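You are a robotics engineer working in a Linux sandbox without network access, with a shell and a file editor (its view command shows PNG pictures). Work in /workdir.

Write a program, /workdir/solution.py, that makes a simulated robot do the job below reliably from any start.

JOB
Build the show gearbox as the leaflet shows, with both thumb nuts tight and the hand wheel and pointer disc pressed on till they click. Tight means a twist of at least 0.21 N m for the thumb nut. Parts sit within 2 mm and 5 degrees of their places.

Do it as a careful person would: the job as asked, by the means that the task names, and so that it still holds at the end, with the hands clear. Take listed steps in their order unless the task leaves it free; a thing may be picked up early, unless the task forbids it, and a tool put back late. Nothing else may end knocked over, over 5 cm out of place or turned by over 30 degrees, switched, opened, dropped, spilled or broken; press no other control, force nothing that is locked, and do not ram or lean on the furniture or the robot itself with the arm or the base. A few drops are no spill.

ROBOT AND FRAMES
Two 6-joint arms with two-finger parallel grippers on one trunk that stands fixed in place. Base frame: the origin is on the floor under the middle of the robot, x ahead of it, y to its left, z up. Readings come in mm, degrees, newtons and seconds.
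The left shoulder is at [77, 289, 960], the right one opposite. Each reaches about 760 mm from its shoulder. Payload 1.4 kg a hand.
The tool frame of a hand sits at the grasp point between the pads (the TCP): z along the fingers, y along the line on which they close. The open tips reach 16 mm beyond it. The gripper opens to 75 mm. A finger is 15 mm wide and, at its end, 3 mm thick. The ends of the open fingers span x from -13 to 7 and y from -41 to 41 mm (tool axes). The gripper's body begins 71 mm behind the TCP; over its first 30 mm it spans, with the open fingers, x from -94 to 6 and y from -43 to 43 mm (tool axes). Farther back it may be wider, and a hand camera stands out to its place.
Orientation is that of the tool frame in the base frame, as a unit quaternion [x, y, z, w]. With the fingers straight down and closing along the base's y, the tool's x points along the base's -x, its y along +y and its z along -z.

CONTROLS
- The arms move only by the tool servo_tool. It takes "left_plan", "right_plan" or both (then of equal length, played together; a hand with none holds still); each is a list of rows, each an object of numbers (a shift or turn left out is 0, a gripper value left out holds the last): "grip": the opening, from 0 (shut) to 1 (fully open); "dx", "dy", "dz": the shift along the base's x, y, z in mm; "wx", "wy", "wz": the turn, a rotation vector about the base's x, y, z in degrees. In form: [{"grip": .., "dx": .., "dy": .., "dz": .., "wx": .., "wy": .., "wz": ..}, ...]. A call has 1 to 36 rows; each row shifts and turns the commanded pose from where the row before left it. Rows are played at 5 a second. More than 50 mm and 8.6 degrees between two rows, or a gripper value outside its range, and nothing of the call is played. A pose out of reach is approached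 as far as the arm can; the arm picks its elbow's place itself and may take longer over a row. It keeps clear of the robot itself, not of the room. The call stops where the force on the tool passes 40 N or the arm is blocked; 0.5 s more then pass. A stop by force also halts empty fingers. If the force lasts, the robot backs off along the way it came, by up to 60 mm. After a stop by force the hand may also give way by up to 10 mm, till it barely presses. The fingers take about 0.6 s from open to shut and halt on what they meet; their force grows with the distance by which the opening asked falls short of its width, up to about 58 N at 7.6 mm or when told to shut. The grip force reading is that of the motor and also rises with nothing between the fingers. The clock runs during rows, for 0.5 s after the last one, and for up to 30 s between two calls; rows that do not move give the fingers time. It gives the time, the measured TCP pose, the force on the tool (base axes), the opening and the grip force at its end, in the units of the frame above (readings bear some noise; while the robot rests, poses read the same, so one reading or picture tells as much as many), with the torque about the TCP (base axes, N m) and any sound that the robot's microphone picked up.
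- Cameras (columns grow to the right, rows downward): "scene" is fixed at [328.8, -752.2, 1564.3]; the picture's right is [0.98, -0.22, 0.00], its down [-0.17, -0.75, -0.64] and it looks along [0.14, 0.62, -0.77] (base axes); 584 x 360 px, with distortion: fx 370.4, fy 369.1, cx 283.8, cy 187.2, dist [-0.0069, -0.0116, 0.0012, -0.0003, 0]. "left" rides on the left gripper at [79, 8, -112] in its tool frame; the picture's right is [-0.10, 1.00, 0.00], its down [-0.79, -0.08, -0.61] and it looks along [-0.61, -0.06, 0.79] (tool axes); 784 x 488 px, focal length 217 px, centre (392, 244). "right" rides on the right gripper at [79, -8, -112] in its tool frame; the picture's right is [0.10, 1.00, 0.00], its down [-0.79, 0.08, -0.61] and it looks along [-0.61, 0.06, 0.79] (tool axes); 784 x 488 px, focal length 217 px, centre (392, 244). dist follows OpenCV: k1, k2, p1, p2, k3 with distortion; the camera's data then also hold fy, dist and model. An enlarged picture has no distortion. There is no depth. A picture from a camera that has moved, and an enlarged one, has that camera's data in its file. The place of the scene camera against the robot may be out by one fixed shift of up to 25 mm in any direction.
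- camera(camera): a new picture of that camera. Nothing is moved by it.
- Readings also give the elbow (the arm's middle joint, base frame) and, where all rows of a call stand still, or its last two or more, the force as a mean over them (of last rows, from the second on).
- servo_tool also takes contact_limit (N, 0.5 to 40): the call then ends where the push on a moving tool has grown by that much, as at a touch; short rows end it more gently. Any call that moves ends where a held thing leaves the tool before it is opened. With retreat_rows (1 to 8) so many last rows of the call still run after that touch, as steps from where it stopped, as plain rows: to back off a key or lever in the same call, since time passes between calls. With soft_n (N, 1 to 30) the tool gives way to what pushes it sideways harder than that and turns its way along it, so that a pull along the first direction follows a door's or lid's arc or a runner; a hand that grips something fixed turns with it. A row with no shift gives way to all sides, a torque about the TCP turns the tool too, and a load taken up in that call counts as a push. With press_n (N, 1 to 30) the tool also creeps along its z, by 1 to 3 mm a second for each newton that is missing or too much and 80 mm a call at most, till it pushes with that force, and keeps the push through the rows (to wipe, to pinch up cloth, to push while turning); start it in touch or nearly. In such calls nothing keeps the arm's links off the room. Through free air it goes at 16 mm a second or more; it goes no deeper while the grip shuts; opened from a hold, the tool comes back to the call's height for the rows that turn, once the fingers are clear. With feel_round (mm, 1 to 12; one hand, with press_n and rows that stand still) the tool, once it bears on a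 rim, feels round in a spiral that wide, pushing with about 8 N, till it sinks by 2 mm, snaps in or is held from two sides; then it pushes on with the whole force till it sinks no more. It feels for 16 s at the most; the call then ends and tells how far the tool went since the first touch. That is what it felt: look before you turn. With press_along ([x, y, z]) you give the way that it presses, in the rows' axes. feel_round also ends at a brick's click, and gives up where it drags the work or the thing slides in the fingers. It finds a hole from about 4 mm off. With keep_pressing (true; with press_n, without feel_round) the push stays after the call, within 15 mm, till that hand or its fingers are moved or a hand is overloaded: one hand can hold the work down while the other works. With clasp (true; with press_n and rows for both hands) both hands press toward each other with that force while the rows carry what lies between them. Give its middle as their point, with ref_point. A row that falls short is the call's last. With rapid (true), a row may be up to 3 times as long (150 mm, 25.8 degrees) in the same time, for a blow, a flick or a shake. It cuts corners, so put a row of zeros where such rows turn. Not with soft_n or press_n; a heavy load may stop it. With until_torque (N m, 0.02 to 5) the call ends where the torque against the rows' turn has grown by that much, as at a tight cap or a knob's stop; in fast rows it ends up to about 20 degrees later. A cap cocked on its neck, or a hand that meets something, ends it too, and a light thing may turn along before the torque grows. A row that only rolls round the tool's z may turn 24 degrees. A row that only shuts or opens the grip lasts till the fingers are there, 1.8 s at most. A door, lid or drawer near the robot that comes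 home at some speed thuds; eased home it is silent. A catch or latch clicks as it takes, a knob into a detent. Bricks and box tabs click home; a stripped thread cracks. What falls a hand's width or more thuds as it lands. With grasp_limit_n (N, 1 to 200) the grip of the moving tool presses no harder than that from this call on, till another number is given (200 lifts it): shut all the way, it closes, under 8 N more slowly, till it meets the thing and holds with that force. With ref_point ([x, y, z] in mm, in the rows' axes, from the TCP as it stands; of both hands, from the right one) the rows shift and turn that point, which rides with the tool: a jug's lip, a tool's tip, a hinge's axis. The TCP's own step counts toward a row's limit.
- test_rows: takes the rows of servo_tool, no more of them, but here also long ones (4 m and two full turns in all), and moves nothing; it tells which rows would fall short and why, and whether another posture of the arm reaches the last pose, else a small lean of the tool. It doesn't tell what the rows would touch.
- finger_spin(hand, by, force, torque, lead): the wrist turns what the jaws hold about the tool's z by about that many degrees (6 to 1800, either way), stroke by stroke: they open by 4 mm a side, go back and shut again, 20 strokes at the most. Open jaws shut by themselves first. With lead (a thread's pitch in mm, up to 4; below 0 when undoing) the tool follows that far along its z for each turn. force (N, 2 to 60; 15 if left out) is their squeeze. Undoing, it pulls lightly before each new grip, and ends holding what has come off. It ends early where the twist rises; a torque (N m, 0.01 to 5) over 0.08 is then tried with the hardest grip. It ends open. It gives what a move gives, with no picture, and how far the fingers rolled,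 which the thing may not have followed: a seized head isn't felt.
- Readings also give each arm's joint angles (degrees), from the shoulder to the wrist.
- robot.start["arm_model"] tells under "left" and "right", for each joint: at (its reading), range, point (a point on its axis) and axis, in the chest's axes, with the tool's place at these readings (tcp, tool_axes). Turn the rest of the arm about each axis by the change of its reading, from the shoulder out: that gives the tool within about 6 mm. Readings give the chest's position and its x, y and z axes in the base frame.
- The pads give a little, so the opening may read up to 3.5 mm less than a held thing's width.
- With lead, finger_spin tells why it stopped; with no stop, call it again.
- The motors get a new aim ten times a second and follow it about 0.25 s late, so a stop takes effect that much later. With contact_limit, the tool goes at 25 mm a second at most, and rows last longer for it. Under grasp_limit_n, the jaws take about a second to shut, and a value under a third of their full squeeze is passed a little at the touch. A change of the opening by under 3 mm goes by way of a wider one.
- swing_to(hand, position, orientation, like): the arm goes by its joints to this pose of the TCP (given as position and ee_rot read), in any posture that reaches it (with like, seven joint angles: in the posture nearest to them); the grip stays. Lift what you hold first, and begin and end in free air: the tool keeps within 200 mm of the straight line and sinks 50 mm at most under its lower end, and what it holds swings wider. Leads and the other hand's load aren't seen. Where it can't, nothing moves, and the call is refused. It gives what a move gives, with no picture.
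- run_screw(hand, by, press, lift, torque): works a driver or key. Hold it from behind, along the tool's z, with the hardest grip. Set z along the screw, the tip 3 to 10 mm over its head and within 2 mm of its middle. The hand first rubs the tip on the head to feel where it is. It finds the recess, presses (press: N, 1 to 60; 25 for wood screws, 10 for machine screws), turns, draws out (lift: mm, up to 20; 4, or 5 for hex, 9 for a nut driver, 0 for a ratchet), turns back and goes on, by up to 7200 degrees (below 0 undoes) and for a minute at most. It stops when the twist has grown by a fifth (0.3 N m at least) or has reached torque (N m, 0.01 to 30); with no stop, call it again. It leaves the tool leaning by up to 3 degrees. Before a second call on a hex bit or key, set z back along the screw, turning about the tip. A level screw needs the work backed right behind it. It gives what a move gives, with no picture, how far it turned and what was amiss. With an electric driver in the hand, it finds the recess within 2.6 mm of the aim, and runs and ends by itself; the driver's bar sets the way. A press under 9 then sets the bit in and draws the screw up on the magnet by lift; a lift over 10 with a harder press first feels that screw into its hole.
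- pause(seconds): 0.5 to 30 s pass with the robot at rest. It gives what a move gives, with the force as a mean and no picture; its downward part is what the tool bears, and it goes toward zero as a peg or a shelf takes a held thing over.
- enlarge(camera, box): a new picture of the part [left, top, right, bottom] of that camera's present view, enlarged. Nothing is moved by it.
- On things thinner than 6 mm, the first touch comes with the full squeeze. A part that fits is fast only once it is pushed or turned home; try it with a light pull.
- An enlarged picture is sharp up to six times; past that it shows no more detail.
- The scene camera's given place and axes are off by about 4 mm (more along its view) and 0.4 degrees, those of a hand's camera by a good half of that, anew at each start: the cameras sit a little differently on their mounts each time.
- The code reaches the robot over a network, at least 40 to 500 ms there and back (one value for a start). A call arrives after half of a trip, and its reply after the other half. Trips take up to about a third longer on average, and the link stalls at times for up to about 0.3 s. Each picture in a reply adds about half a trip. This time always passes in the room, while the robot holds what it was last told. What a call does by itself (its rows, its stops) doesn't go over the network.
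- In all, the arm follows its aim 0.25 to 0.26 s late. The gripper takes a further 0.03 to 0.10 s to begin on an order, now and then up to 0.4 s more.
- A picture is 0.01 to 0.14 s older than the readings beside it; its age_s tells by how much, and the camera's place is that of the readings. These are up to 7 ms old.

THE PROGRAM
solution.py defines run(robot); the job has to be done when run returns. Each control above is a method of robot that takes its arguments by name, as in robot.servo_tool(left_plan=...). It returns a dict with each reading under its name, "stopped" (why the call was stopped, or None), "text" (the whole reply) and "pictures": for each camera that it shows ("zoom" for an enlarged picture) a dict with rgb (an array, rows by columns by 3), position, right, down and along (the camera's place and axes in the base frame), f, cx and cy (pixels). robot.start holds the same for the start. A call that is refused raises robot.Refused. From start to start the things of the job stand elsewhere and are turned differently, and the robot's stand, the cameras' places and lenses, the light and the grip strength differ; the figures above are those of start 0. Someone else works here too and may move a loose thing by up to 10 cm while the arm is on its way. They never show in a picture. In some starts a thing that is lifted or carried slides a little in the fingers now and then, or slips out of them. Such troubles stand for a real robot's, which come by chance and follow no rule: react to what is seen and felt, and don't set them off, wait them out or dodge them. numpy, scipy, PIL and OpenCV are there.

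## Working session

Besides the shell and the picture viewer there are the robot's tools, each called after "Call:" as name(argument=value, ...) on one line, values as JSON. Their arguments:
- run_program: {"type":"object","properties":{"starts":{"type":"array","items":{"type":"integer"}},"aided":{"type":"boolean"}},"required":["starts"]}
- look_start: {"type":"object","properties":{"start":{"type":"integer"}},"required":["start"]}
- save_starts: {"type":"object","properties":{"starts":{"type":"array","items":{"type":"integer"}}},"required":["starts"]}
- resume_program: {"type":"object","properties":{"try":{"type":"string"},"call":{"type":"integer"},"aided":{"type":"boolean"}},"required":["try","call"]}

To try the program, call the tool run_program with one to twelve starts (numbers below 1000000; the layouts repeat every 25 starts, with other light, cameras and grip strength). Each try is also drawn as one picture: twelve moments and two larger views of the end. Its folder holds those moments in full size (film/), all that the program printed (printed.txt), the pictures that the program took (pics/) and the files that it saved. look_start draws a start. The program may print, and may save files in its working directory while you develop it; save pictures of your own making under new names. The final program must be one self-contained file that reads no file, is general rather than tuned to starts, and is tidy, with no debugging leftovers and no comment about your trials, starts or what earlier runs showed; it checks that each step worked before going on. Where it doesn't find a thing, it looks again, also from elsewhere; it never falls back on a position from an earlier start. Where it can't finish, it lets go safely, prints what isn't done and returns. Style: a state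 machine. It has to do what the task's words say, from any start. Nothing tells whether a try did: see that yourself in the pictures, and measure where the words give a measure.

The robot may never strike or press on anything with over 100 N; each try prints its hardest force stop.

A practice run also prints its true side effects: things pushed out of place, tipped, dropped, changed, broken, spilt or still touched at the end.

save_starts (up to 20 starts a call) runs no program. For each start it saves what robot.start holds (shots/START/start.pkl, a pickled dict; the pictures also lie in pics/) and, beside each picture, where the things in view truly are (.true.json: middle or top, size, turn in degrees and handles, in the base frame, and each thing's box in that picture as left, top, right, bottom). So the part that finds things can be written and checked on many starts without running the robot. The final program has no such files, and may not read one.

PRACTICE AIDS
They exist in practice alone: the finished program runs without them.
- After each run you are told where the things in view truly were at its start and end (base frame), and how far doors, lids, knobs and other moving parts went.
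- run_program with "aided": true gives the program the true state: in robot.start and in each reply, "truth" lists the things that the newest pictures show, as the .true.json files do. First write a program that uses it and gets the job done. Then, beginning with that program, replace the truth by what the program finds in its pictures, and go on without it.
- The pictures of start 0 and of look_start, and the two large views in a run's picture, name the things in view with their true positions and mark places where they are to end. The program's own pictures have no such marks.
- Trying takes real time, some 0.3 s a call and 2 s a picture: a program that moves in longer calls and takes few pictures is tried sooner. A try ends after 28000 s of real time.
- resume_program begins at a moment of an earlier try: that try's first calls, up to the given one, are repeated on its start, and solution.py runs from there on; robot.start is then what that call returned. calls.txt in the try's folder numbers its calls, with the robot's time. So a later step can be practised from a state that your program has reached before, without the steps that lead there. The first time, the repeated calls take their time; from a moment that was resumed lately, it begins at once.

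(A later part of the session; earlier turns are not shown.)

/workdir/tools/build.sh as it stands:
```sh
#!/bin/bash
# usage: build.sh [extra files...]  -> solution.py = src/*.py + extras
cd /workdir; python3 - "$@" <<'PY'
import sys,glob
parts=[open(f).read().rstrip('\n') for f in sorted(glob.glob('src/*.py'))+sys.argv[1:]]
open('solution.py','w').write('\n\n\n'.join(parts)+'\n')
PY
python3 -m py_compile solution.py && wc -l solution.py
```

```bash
                self.go_above(arm, pose([x, y * arm.outward, z], hand_rotation(yaw * arm.outward, tilt)), FULL_OPENING)
                own.append(arm.look())
                if k % 3 == 2 and not self.calibrated:
                    fingertips.append(arm.look(apply(arm.tool, FINGERTIPS)))
            self.park(arm)
            if fingertips:
                calibrate_mount(arm, own, fingertips)
            arm.bench_colour = bench_colour(own)
            views += own
        if not self.calibrated:
            self.calibrated = self.calibrate(views)
            if not self.calibrated:
                return self.setback("the base and the kit aren't made out", self.survey)
        self.take_stock(views)
        note("found", *(f"{t.kind.name} {t.middle.round()} {t.merit:.2f};" for t in self.things if not t.placed))  # dev
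        keep_views(views, self)  # dev
        return self.choose

    def calibrate(self, views):
        if not calibrate_by_spots(self.arms, views):
            return False
        calibrate_by_things(self.arms, views, find(Mosaic(views, 12), LANDMARKS, [], 9), (4, 3, 2, 1.2))
        self.things = find(Mosaic(views, 17), [BASE, BRIDGE, FULL_HOLDER], [])
        self.things += find(Mosaic(views, 9), [kind for kind in self.missing() if not kind.raised], self.things)
        if not self.base or len(self.things) < 10:
            return False
        calibrate_by_things(self.arms, views, self.things, (2, 1.2, 0.7, 0.7))
        note("errors", *(f"{a.errors} {a.mount_shift}" for a in self.arms))  # dev
        self.clutter = clutter_heights(Mosaic(views, 0), self.things)
        self.base.placed = True
        if holder := self.known(FULL_HOLDER):
            holder.kind = HOLDER
        if bridge := self.known(BRIDGE):
            self.things.append(Thing(REST, standing(bridge.frame)))
        return True

    def missing(self):
        """The kinds of the parts that are still to be put on and whose whereabouts aren't known."""
        needed = [step.kind for step in self.steps if step.action != "tighten"]
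        return [kind for kind in dict.fromkeys(needed) for _ in range(needed.count(kind) - len(self.loose(kind)))]

    def shift_assembly(self, frame):
        motion = frame @ inverse(self.base.frame)
        for thing in self.things:
            if thing.placed:
                thing.frame = motion @ thing.frame

    def take_stock(self, views):
        """Forgets the things that have gone from their places and seeks all that are missing."""
        base, mosaic = self.base, Mosaic(views, 9)
        note("stock", *(f"{t.kind.name} {support_for(t, views, self.things):.2f};" for t in self.things if not t.placed or t is base))  # dev
        self.things = [thing for thing in self.things
                       if thing.placed or thing.kind is REST or support_for(thing, views, self.things) > SEEN]
        if support_for(base, views, self.things) < SEEN:
            for found in find(mosaic, [BASE], [thing for thing in self.things if not thing.placed]):
                self.shift_assembly(max(spun(BASE, found.frame, 180), key=lambda frame: frame[:3, 0] @ base.frame[:3, 0]))
        if not self.known(HOLDER):
            self.things += find(mosaic, [HOLDER], self.things)
        for holder, x in itertools.product(self.loose(HOLDER), SHAFTS):
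            shaft = Thing(SHAFT, standing(holder.frame @ pose([x, 0, 0]), SHAFT.raised))
            if (SHAFT in self.missing() and not any(overlap(shaft, other) for other in self.loose(SHAFT))
                    and support_for(shaft, views, self.things) > SEEN):
                self.things.append(shaft)
        self.things += find_strays(mosaic, self.missing(), self.things)

    # Picking a part up.

    def seat(self, spin=0.0):
        """The pose in which the step's part belongs, at the spin nearest to this one that fits what is built."""
        kind, frame = self.step.kind, self.base.frame
        if kind is BRIDGE:
            spin -= wrap(spin, 180)
        if kind in DRIVEN_BY:
            spin -= wrap(spin + self.spin_of(self.known(DRIVEN_BY[kind]).frame) * 11 / 21, 360 / 21)
        return frame @ pose([self.step.x, 0, self.step.seat], turn(spin * UP))

    def spin_of(self, frame):
        return heading(self.base.frame[:3, :3].T @ frame[:3, 0])

    def parts_by_ease(self):
        """The loose parts that suit this step, first the one that leaves the least stretching for all of them."""
        kind = self.step.kind
        places = [apply(self.base.frame, [step.x, 0, 0]) for step in self.steps
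                  if (step.kind, step.action) == (kind, self.step.action)]

        def stretching(parts):
            return sum(min(norm(part.middle - arm.foot) ** 6 + norm(place - arm.foot) ** 6 for arm in self.arms)
                       for part, place in zip(parts, places))

        return dict.fromkeys(parts[0] for parts in sorted(itertools.permutations(self.loose(kind)), key=stretching))

    def choose(self):
        """Picks the part for the next step, and the arm and grasp for it."""
        checkpoint(self)  # dev
        if not self.steps or self.setbacks > MOST_SETBACKS:
            return self.finish
        step, self.plan = self.step, Plan()
        if step.action == "tighten":
            return self.tighten
        if not self.loose(step.kind):
            return self.setback("not found", self.survey)
        seats = spun(step.kind, self.seat(), 180 if step.kind is BRIDGE else 15)
        for part in self.parts_by_ease():
            terrain = Terrain([thing for thing in self.things if thing is not part], self.clutter)
            plan = Planner(self.arms, step.kind, terrain).toward(part.frame, seats, step.entry - step.seat + 25)
            if plan < self.plan:
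                self.plan, self.part, self.arm = plan, part, plan.arm
            if self.plan.cost < 10:
                break
        if not self.plan.arm:
            return self.setback("no grasp reaches it", self.survey)
        self.part.frame = self.plan.source
        note("plan", step.kind.name, self.part.middle, self.arm.side, *(np.array(hand_angles(f @ inverse(self.plan.hold))) for f in (self.plan.source, self.plan.target)), self.plan.cost, "" if self.plan.to_seat else ("RELAY", self.plan.target[:3, 3], lean_of(self.plan.target)))  # dev
        return self.approach

    def approach(self):
        """Goes over the part and checks that it is still there."""
        part, arm, shape = self.part, self.arm, self.part.kind.shape
        self.park(self.idle_arm)
        if not self.go_above(arm, part.frame @ inverse(self.plan.hold), min(part.kind.width + 30, FULL_OPENING)):
            return self.setback("the way to it is barred", self.survey)
        view, hiding = arm.look(part.box(10)), in_the_way(self.others)
        fit = search(shape, [part.frame], [view], box_grid(0.5, 4, 0), hiding)
        fit = refine(shape, fit.frame, [view], spread(1.0, 0.4, 1.0 if part.kind is SHAFT else 0.2, 3), hiding,
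                     part.frame, shape.middle)
        note("hover", difference(fit.frame, part.frame), fit.support)  # dev
        sketch("hover", [view], [(shape, fit.frame)], hiding)  # dev
        if fit.support < SEEN:
            self.things.remove(part)
            return self.setback("not where it was", self.survey)
        part.frame = fit.frame
        return self.grasp

    def holding(self):
        return -4.5 < self.arm.opening - self.part.kind.width < 2

    def grasp(self):
        part, arm = self.part, self.arm
        arm.grip(part.kind.width + 12)
        if arm.home_in(part.frame @ inverse(self.plan.hold), PAD, 1.2):
            hold = inverse(arm.tool) @ part.frame
            arm.grip(0)
            note("grasp", arm.opening, arm.reply[arm.side + "_grasp_force"], arm.force, difference(inverse(arm.tool) @ part.frame, hold))  # dev
            if self.holding():
                self.hold = shifted(hold, [0, -apply(hold, part.kind.tips * UP)[1], 0])
                return self.carry
        arm.grip(part.kind.width + 12)
        self.withdraw()
        self.things.remove(part)
        return self.setback("not gripped", self.survey)

    def carry(self):
        arm, plan = self.arm, self.plan
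        if plan.to_seat:
            plan.target = self.seat(self.spin_of(plan.target))
        arrived = arm.rise(26, stride=7) and self.go_above(arm, self.tool_for(self.depth()))
        note("carried", arm.opening, arm.force, self.offset())  # dev
        if not self.holding():
            return self.lost
        return self.align if arrived else self.setback("the way with it is barred", self.put_aside)

    def lost(self):
        self.let_go()
        self.things.remove(self.part)
        return self.setback("it has left the fingers", self.survey)

    # Putting it in.

    def depth(self):
        return self.step.entry - self.step.seat if self.plan.to_seat else 0.0

    def tool_for(self, height):
        """The tool pose that holds the part at this height above its target."""
        return shifted(self.plan.target, height * UP) @ inverse(self.hold)

    def offset(self):
        return (self.arm.tool @ self.hold - self.plan.target)[:3, 3]

    def register(self, views, hand):
        """Where these views of one camera show the base."""
        base, pivot = self.base, [self.step.x, 0, self.step.entry]
        hiding = in_the_way([thing for thing in self.things if thing is not base], hand)
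        fit = search(BASE.shape, [base.frame], views, box_grid(1, 4, 0), hiding, 0.7)
        fit = refine(BASE.shape, fit.frame, views, spread(1.0, 0.4, 0.08, 0.3), hiding, standing(base.frame), pivot,
                     (2, 1.2, 0.7, 0.4))
        note("register", views[0].arm.side, apply(fit.frame, pivot) - apply(base.frame, pivot), difference(fit.frame, base.frame)[3:], fit.support)  # dev
        return fit.frame if fit.support > 0.35 else base.frame

    def inspect(self):
        """Pictures of the part from both hands, set true against the base, and what may hide the part in them."""
        arm, box = self.arm, self.part.box(12)
        whole, close = arm.look(), arm.look(box)
        across = self.idle_arm.look(np.r_[self.base.box(5), box])
        hand = hand_bodies(close.tool, arm.opening)
        self.shift_assembly(self.register([whole, close], hand))
        across.frame = self.base.frame @ inverse(self.register([across], hand)) @ across.frame
        return [close, across], in_the_way(self.others, hand)

    def align(self):
        """Measures how the part sits in the fingers, where it may have slid or swung."""
        part, shape = self.part, self.part.kind.shape
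        part.frame = self.arm.tool @ self.hold
        views, hiding = self.inspect()
        tool, pivot = views[0].tool, apply(inverse(self.hold), PAD)
        expected = tool @ self.hold
        near = search(shape, [expected], views, box_grid(0.6, 1.8, 1.8), hiding).frame
        fit = refine(shape, near, views, spread(0.8, 1.0, 0.7, 2), hiding, expected, pivot)
        swung = [tool @ turn_about(PAD, [0, angle, 0]) @ self.hold for angle in range(-24, 25, 3)]
        far = search(shape, swung, views, grid((tool[:3, 0], 12), (tool[:3, 2], 12)), hiding, 0.6).frame
        slid = refine(shape, far, views, spread(2, 2, 3, 3), hiding, pivot=pivot, reaches=(2, 1.2, 0.7, 0.4))
        note("in hand", difference(fit.frame, expected), fit.support, "slid", difference(slid.frame, expected), slid.support)  # dev
        if slid.support > fit.support + 0.04:
            fit = slid
        sketch("hand", views, [(shape, fit.frame), (BASE.shape, self.base.frame)], hiding)  # dev
        if fit.support < 0.8 * SEEN:
            return self.setback("not made out in the fingers", self.put_aside)
        self.hold = inverse(tool) @ fit.frame
        if not self.plan.to_seat:
            return self.set_down
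        self.plan.target = self.seat(self.spin_of(fit.frame))
        return self.enter

    def enter(self):
        """Feeds the part's foot into its hole or onto its pin, bearing only lightly on a rim."""
        arm, depth = self.arm, self.depth()
        inside = depth - (0.6 if self.step.action == "press on" else 2.5)
        arm.home_in(self.tool_for(depth + 3), self.hold[:3, 3], 1.0)
        arm.strain = STILL
        for _ in range(7):
            if not self.holding() or self.offset()[2] < depth - 2.5:
                break
            arm.steer(self.tool_for(depth), min(5, 9 + arm.strain[2]))
            note("enter", self.offset() - depth * UP, arm.force, arm.strain[:3])  # dev
        if self.holding() and self.offset()[2] > inside and self.setbacks > 1:
            arm.press(8, 3, feel_round=4)
        if not self.holding():
            return self.lost
        if self.offset()[2] > inside:
            return self.back_off("it doesn't go in")
        return self.press_on if self.step.action == "press on" else self.slide_home

    def back_off(self, trouble):
        self.arm.relax()
        self.withdraw()
        return self.setback(trouble, self.align)

    def lower(self):
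        """Lowers the held part till it bears on something; True if that is where it belongs."""
        arm = self.arm
        while (gap := self.offset()[2]) > -8 and arm.strain[2] > -8:
            if not arm.rise(-np.clip(gap - 1, 5, 14), stride=4):
                break
            note("down", self.offset(), arm.force, arm.strain[:3])  # dev
        note("lowered", gap)  # dev
        return gap < 2

    def slide_home(self):
        """Slides the part down to its seat; where it catches on teeth or a rim, it is wiggled."""
        arm, kind = self.arm, self.part.kind
        wiggle = min(6.0, 120 / kind.shape.radius)
        arm.strain = STILL
        for angle in (wiggle, -wiggle, 0, 1.6 * wiggle, -1.6 * wiggle, 0):
            if self.lower() or not self.holding():
                break
            arm.steer(turn_about(self.plan.target[:3, 3], angle * UP) @ self.tool_for(0), 2)
        self.part.frame = self.seat(self.spin_of(arm.tool @ self.hold))
        self.let_go()
        return self.verify

    def press_on(self):
        """Presses the part onto its sleeve, harder and harder, till it clicks."""
        arm = self.arm
        for force in (10, 16, 22, 30):
            arm.press(force, 20)
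            note("press", force, self.offset(), arm.force, lean_of(arm.tool @ self.hold))  # dev
            self.fastened |= "click" in arm.reply["text"]
            if self.fastened:
                break
        self.part.frame = self.plan.target
        self.let_go()
        return self.verify

    def tighten(self):
        """Runs a nut down its stud, stroke by stroke, till it stands against a firm twist."""
        self.part = nut = min((thing for thing in self.things if thing.kind is NUT and thing.placed),
                              key=lambda thing: norm(thing.middle - self.seat()[:3, 3]))
        self.arm, poses = Planner(self.arms, NUT, Terrain(self.others, self.clutter)).stroke(self.seat())
        arm, gap, drags = self.arm, max(nut.frame[2, 3] - self.seat()[2, 3], 0), []
        note("strokes", arm.side, len(poses), np.array(hand_angles(poses[0])), gap)  # dev
        self.park(self.idle_arm)
        if len(poses) < 4 or not self.go_above(arm, poses[0], NUT.width + 12):
            return self.setback("no hand can turn it", self.survey)
        lead = THREAD_PITCH * (arm.yaw_at(poses[0]) - arm.yaw_at(poses[-1])) / 360
        for k in range(int((gap + 1.5) / lead)):
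            stroke = [shifted(tool, max(gap - k * lead, 1) * UP) for tool in poses]
            if k:
                arm.relax()
                arm.grip(NUT.width + 12)
                arm.move(*(tool for tool in stroke[::-1] if arm.yaw_at(tool) > arm.yaw_at(arm.tool)), swing=8.5)
            arm.home_in(stroke[0], PAD, 2.0)
            arm.grip(0)
            arm.strain = STILL
            if not self.holding():
                break
            if arm.move(*(shifted(tool, -2 * UP) for tool in stroke[1:]), swing=8.5, until_torque=0.2):
                drags.append(arm.twist)
                note("stroke", k, arm.twist, arm.force, arm.strain)  # dev
            elif self.resists(TIGHT + (np.clip(np.median(drags), 0, 0.25) if drags else 0.1)):
                self.fastened = True
                break
        nut.frame = self.seat()
        self.let_go()
        return self.verify

    def resists(self, twist):
        """Turns the held nut on slowly; True once it has stood twice against this twist."""
        arm, firm = self.arm, 0
        for _ in range(10):
            arm.move(turn_about(self.part.middle, (-0.5 if arm.twist > twist else -3) * UP) @ arm.tool, settle=2)
            note("twist", arm.twist, twist, arm.strain[5], arm.yaw_at(arm.tool))  # dev
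            firm = firm + 1 if arm.twist > twist else 0
            if firm == 2:
                return True
        return False

    def verify(self):
        """Looks whether the part sits at its place now that it is let go."""
        part, shape = self.part, self.part.kind.shape
        part.placed = True
        views, hiding = self.inspect()
        heights = np.arange(-2, self.step.entry - self.step.seat, 0.5)[:, None] * UP
        fit = search(shape, [part.frame], views, heights, hiding)
        fit = refine(shape, fit.frame, views, spread(0.3, 2, 0.5, 4), hiding)
        gap = fit.frame[2, 3] - part.frame[2, 3]
        note("verify", difference(fit.frame, part.frame), fit.support)  # dev
        sketch("verify", views, [(shape, fit.frame)], hiding)  # dev
        part.frame = fit.frame
        if fit.support > SEEN and gap < 1.6 and (self.fastened or self.step.action == "fit"):
            self.steps, self.setbacks, self.fastened = self.steps[1:], 0, False
            return self.choose
        if self.step.action == "press on" and self.fastened:  # dev
            self.steps, self.setbacks, self.fastened = self.steps[1:], 0, False  # dev
            return self.choose  # dev
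        part.placed = self.step.action == "tighten"
        if fit.support > SEEN or part.placed:
            return self.setback("not home yet", self.choose)
        self.things.remove(part)
        return self.setback("not at its place", self.survey)

    # Putting things aside, and the end.

    def set_down(self):
        arm = self.arm
        arm.home_in(self.tool_for(5), PAD, 3.0)
        self.lower()
        if not self.holding():
            return self.lost
        self.part.frame = shifted(self.plan.target, self.offset() * [1, 1, 0])
        self.let_go()
        return self.choose

    def put_aside(self):
        """Sets whatever the hand holds down on a free spot of the bench, or else where it came from."""
        if self.hold is None:
            return self.choose
        planner = Planner(self.arms, self.part.kind, self.terrain())
        plan = planner.delivery(self.arm, self.hold, sum(planner.stops(self.plan.source), []), 50)
        self.plan = replace(self.plan, target=plan.target if plan.arm else self.plan.source, to_seat=False)
        self.go_above(self.arm, self.tool_for(0))
        return self.set_down

    def finish(self):
        self.park(self.arm)
        self.park(self.idle_arm)
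        left = ", ".join(f"{step.action} the {step.kind.name}" for step in self.steps)
        print(f"Not done: {left}." if left else "The gearbox is built.")
E
python3 - <<'E'
exec(open('/workdir/tools/sub.py').read())
sub('src/20_arm.py',('''    def grip(self, opening, **options):
        return self.play_rows([STILL], opening, **options)''','''    def press(self, force, rows, **options):
        """Pushes straight down for some rows; the robot takes the push off afterwards."""
        self.play_rows([STILL] * rows, press_n=force, press_along=[0, 0, -1], **options)
        self.strain = STILL

    def grip(self, opening):
        self.play_rows([STILL], opening)'''),
(('    def relax(self','    def press'),'''    def relax(self):
        """Takes back what the command has gained on the tool, and any push that is left."""
        for _ in range(5):
            count = int(norm(self.strain) / 8) + 1
            self.play_rows([-self.strain / count] * count)
            if self.force[2] < 3.5:
                break
            self.strain = np.r_[-1.5 * self.force[2] * UP, 0, 0, 0]
        self.strain = STILL

'''))
sub('src/55_find.py',(('def calibrate_mount','    fingers = Shape'),'''def calibrate_mount(arm, whole_views, views):
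    """Finds where the camera sits from enlarged pictures of the open fingertips."""
    misses = [difference(view.read_mount, arm.read_mount) for view in whole_views]
    arm.read_mount = nudged(arm.read_mount, np.mean(misses, 0))
'''),("    return fit.support\n\n\nBENCH_TINT","\n\nBENCH_TINT"))
sub('tools/devrun.py',(("    vs=[copy.copy(v)","def run(robot)"),'''    keep_views(views,_D.b,f'sk{_D.n:04d}_{name}')
def keep_views(views,b,name=None):
    vs=[copy.copy(v) for v in views]; b=copy.copy(b); b.clutter=cv2.imencode('.png',b.clutter)[1]
    for v in vs: v.cache={}; v.rgb=cv2.imencode('.png',v.rgb)[1]
    _dump((vs,b),(name or f'sv{_D.n:04d}')+'.pkl')
def load_views(path):
    vs,b=_load(path); b.clutter=cv2.imdecode(b.clutter,0)
    for v in vs: v.rgb=cv2.imdecode(v.rgb,1)
    return vs,b
'''),("    _D.b=b\n","    _D.b=b\n    for a in b.arms: a.lens.rgb=None\n"),
("    except _Stop: pass\n","    except _Stop: pass\n    except Exception:\n        import traceback; note('CRASH',traceback.format_exc()); print('CRASH')\n"))
sub('tools/dev.py',("open('/tmp/all_src.py'","_src+=open('/workdir/tools/devrun.py').read()+'\\nnote=print\\n'\nopen('/tmp/all_src.py'"))
E
df -h /workdir | tail -1; du -sh runs; cat > /tmp/a.py <<'E'
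exec(open('/workdir/tools/dev.py').read())
checkpoint=lambda b:None
import sys
for s in sys.argv[1:]:
    arms,A,truth,T=load_det(s)
    b=Builder(types.SimpleNamespace(start=pickle.load(open('/workdir/shots/0/start.pkl','rb')))); b.arms=arms; b.arm=arms[0]
    _n=note; note=lambda *a: None if 'candidate' in a[0] or a[0]=='errors' else _n(*a)
    t=time.time(); print(b.calibrate(A),len(b.things),time.time()-t); b.take_stock(A); print(b.missing(),time.time()-t)
    while b.steps:
        t=time.time(); st=b.choose()
        if st.__name__=='tighten':
            b.part=[x for x in b.things if x.kind is NUT and x.placed][-1]
            b.part=min((x for x in b.things if x.kind is NUT),key=lambda x:norm(x.middle-b.seat()[:3,3]))
            a,p=Planner(b.arms,NUT,Terrain(b.others,b.clutter)).stroke(b.seat()); print('stroke',a.side,len(p),hand_angles(p[0]))
        else: b.part.frame=b.plan.target; b.part.placed=b.plan.to_seat
        if b.plan.to_seat: b.steps.pop(0)
        if time.time()-t>2: print('   t',time.time()-t)
    note=_n
E
OMP_NUM_THREADS=1 python3 /tmp/a.py 4
```

```text
/dev/vda        252G  2.6G   79G   4% /
660M	runs
True 19 44.21894717216492
stock bridge plate 0.83; shaft holder 0.90; base 0.77; bush 0.92; hand wheel 0.92; thumb nut 0.94; pillar 0.92; thumb nut 0.90; yellow double gear 0.87; bush 0.89; input pinion 0.81; pointer disc 0.92; pillar 0.92; short spacer 0.83; long spacer 0.85; short spacer 0.82; output gear 0.80; blue double gear 0.78; bridge rest 0.84;
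[] 47.614907026290894
plan shaft [645.   110.77 774.  ] left [-15.  35.] [-46.19  34.91] 5.138919219424102 
plan shaft [625.96  75.59 774.  ] left [-15.  35.] [-46.19  34.91] 5.050288854118389 
plan shaft [587.87   5.23 774.  ] right [30. 35.] [13.81 34.97] 4.948995900450571 
plan shaft [606.92  40.41 774.  ] left [-30.  42.] [-46.19  41.91] 6.739308209786361 
plan short spacer [477.89 101.3  746.36] right [45. 28.] [15.52 28.16] 4.905127819954988 
plan long spacer [ 641.77 -141.11  752.62] right [15. 35.] [14.03 35.04] 6.1914952877911205 
plan input pinion [489.49 265.98 772.18] left [ 0. 20.] [-46.69  19.9 ] 4.519367587792065 
plan blue double gear [ 315.6  -531.07  752.25] right [-45.  12.] [-269.73   11.88] 3.462063453399372 
plan yellow double gear [451.19 166.36 752.18] left [-15.  35.] [-47.16  34.78] 5.244732882494084 
plan short spacer [304.36 155.3  746.46] right [60. 20.] [18.12 20.11] 3.7202161739943103 
plan output gear [ 520.85 -356.52  759.29] right [ 0. 12.] [21.27 12.08] 2.456864253342344 
plan pillar [ 284.58 -376.84  759.09] right [-15.  12.] [30.64 12.  ] 2.578856541215721 
plan pillar [ 311.91 -248.37  759.16] right [15. 12.] [88.17 12.07] 4.156827961544765 
plan bridge plate [281.11 -87.55 755.26] right [85.55 12.  ] [-269.62   12.04] 4.015452065457537 
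plan bush [ 366.   -138.26  746.6 ] right [15. 12.] [29.41 11.95] 2.3663034271548695 
plan bush [ 301.25 -324.48  746.61] right [ 0. 12.] [14.45 12.02] 2.3484938830621633 
plan thumb nut [ 445.28 -374.81  747.29] right [-15.  12.] [28.41 11.92] 2.4735067894613865 
stroke right 17 (np.float64(-260.90425743624075), np.float64(12.0))
plan thumb nut [ 559.75 -148.52  747.16] right [ 0. 20.] [ 1.81 19.91] 2.8895206248620493 
stroke right 17 (np.float64(71.87920714724285), np.float64(12.0))
plan hand wheel [ 454.89 -473.09  759.94] right [-30.  12.] [48.22 11.46] 1.9435452888494558 
plan pointer disc [ 640.51 -398.95  749.66] right [-15.  28.] [45.21 27.83] 4.027341248459839 
```

```bash
cd /workdir && ls && wc -l src/*.py && cat tools/mk.sh && cat tools/devrun.py
```

```text
__pycache__
cache
pics
runs
shots
solution.py
src
start0
tools
view
  150 src/10_geometry.py
  227 src/20_arm.py
  142 src/30_calibrate.py
  117 src/40_shape.py
  111 src/45_catalogue.py
  158 src/50_fit.py
  237 src/55_find.py
  188 src/60_plan.py
  476 src/70_machine.py
    5 src/90_run.py
 1811 total
#!/bin/bash
# usage: mk.sh STOP [run step]  : dev build; prints the call number to resume from
cd /workdir; R=None; [ -n "$2" ] && R="'/workdir/runs/$2/ck$3.pkl'" && grep -m1 "=== step $3\$" runs/$2/notes.txt
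printf "STOP=${1:-None}\nRESUME=$R\nEXTRA={}\n" > /tmp/cfg.py; [ -f /tmp/patch.py ] && cat /tmp/patch.py >> /tmp/cfg.py
tools/build.sh tools/devrun.py /tmp/cfg.py
# ---- dev harness
import copy, pickle as _pickle, time as _time, os as _os, sys as _sys, types as _types, re as _re
np.set_printoptions(precision=2,suppress=True,linewidth=300)
_D=_types.SimpleNamespace(f=None,n=0,t0=_time.time(),k=0,stop=None,time=0)
def note(*a):
    if _D.f is None: _D.f=open('notes.txt','w')
    print(f'[{_D.n} {_time.time()-_D.t0:.0f}s]',*[round(float(x),2) if isinstance(x,(float,np.floating)) else x for x in a],file=_D.f,flush=True)
_STD=_re.compile(r"(time|(left|right)_(position|ee_rot|contact_force|mean force|torque|opening|grasp_force|joint angles|elbow)|chest \w+|(left|right) joints allow.*|stops so far|taken|[\d.]+ times; it.*|truth):?( |$)")
def sound(r): return ' | '.join(l for l in r['text'].splitlines() if not _STD.match(l)).replace("the force on the tool changed by as much as was asked; the commanded pose now lies on the row's line, as far along as the tool got",'contact')[:600]
class Counter:
    def __init__(s,robot): s.robot=robot; s.start=robot.start; s.Refused=robot.Refused
    def __getattr__(s,name):
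        def f(**k):
            _D.n+=1; r=getattr(s.robot,name)(**k)
            if name not in('camera','enlarge') and (r.get('stopped') or sound(r)): note('  !',name,'STOP' if r.get('stopped') else '',sound(r))
            if 'truth' in r: _D.truth=r['truth']
            return r
        return f
def _named(): return {**{k.name:k for k in globals().values() if isinstance(k,Kind)},**{n:c for n,c in globals().items() if isinstance(c,type) and c.__module__==Builder.__module__}}
class _P(_pickle.Pickler):
    def persistent_id(s,o):
        if isinstance(o,Kind): return o.name
        if isinstance(o,Counter): return 'robot'
        if isinstance(o,type) and o.__module__==Builder.__module__: return o.__name__
def _load(path,robot=None):
    class U(_pickle.Unpickler):
        def persistent_load(s,i): return robot if i=='robot' else _named()[i]
    return U(open(path,'rb')).load()
def _dump(o,path): _P(open(path,'wb')).dump(o)
class _Stop(BaseException): pass
def checkpoint(b):
    k=len(STEPS)-len(b.steps); note('=== step',k)
    if not _os.path.exists(f'ck{k}.pkl'): _dump((_D.n,b),f'ck{k}.pkl')
    if _D.stop is not None and k>=_D.stop: raise _Stop
def sketch(name,views,items,hiding):
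    ims=[]
    for v in views:
        I=v.rgb.copy()
        for n,(shape,frame) in enumerate(items):
            hid=[h for h in hiding(v) if h[0] is not BASE.shape or shape is not BASE.shape]
            for p in Contour(v,shape,frame,hid,most=400).drawn(frame)[0]: cv2.circle(I,tuple(int(round(a*16)) for a in p),10,[(255,0,255),(0,255,0)][n>0],-1,cv2.LINE_AA,4)
        ims.append(I[::-1,::-1,::-1])
    cv2.imwrite(f'sk{_D.n:04d}_{name}.jpg',np.hstack(ims),[1,88])
    keep_views(views,_D.b,f'sk{_D.n:04d}_{name}')
def keep_views(views,b,name=None):
    vs=[copy.copy(v) for v in views]; b=copy.copy(b); b.clutter=cv2.imencode('.png',b.clutter)[1]
    for v in vs: v.cache={}; v.rgb=cv2.imencode('.png',v.rgb)[1]
    _dump((vs,b),(name or f'sv{_D.n:04d}')+'.pkl')
def load_views(path):
    vs,b=_load(path); b.clutter=cv2.imdecode(b.clutter,0)
    for v in vs: v.rgb=cv2.imdecode(v.rgb,1)
    return vs,b
def run(robot):
    robot=Counter(robot); _D.stop=STOP; _D.keep=False
    if RESUME:
        _D.n,b=_load(RESUME,robot); b.steps=list(STEPS[len(STEPS)-len(b.steps):]); state=b.choose
        fresh=Builder(_types.SimpleNamespace(start=_pickle.load(open('/workdir/shots/0/start.pkl','rb'))))
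        for o,f in zip([b]+b.arms,[fresh]+fresh.arms):
            for k,v in f.__dict__.items(): o.__dict__.setdefault(k,v)
    else:
        b=Builder(robot); state=b.survey
    _D.b=b
    for a in b.arms: a.lens.rgb=None
    try:
        while state:
            note('--',state.__name__); state=state()
    except _Stop: pass
    except Exception:
        import traceback; note('CRASH',traceback.format_exc()); print('CRASH')
    print('steps done',len(STEPS)-len(b.steps),'real',round(_time.time()-_D.t0),'cpu',round(_time.process_time()))
```

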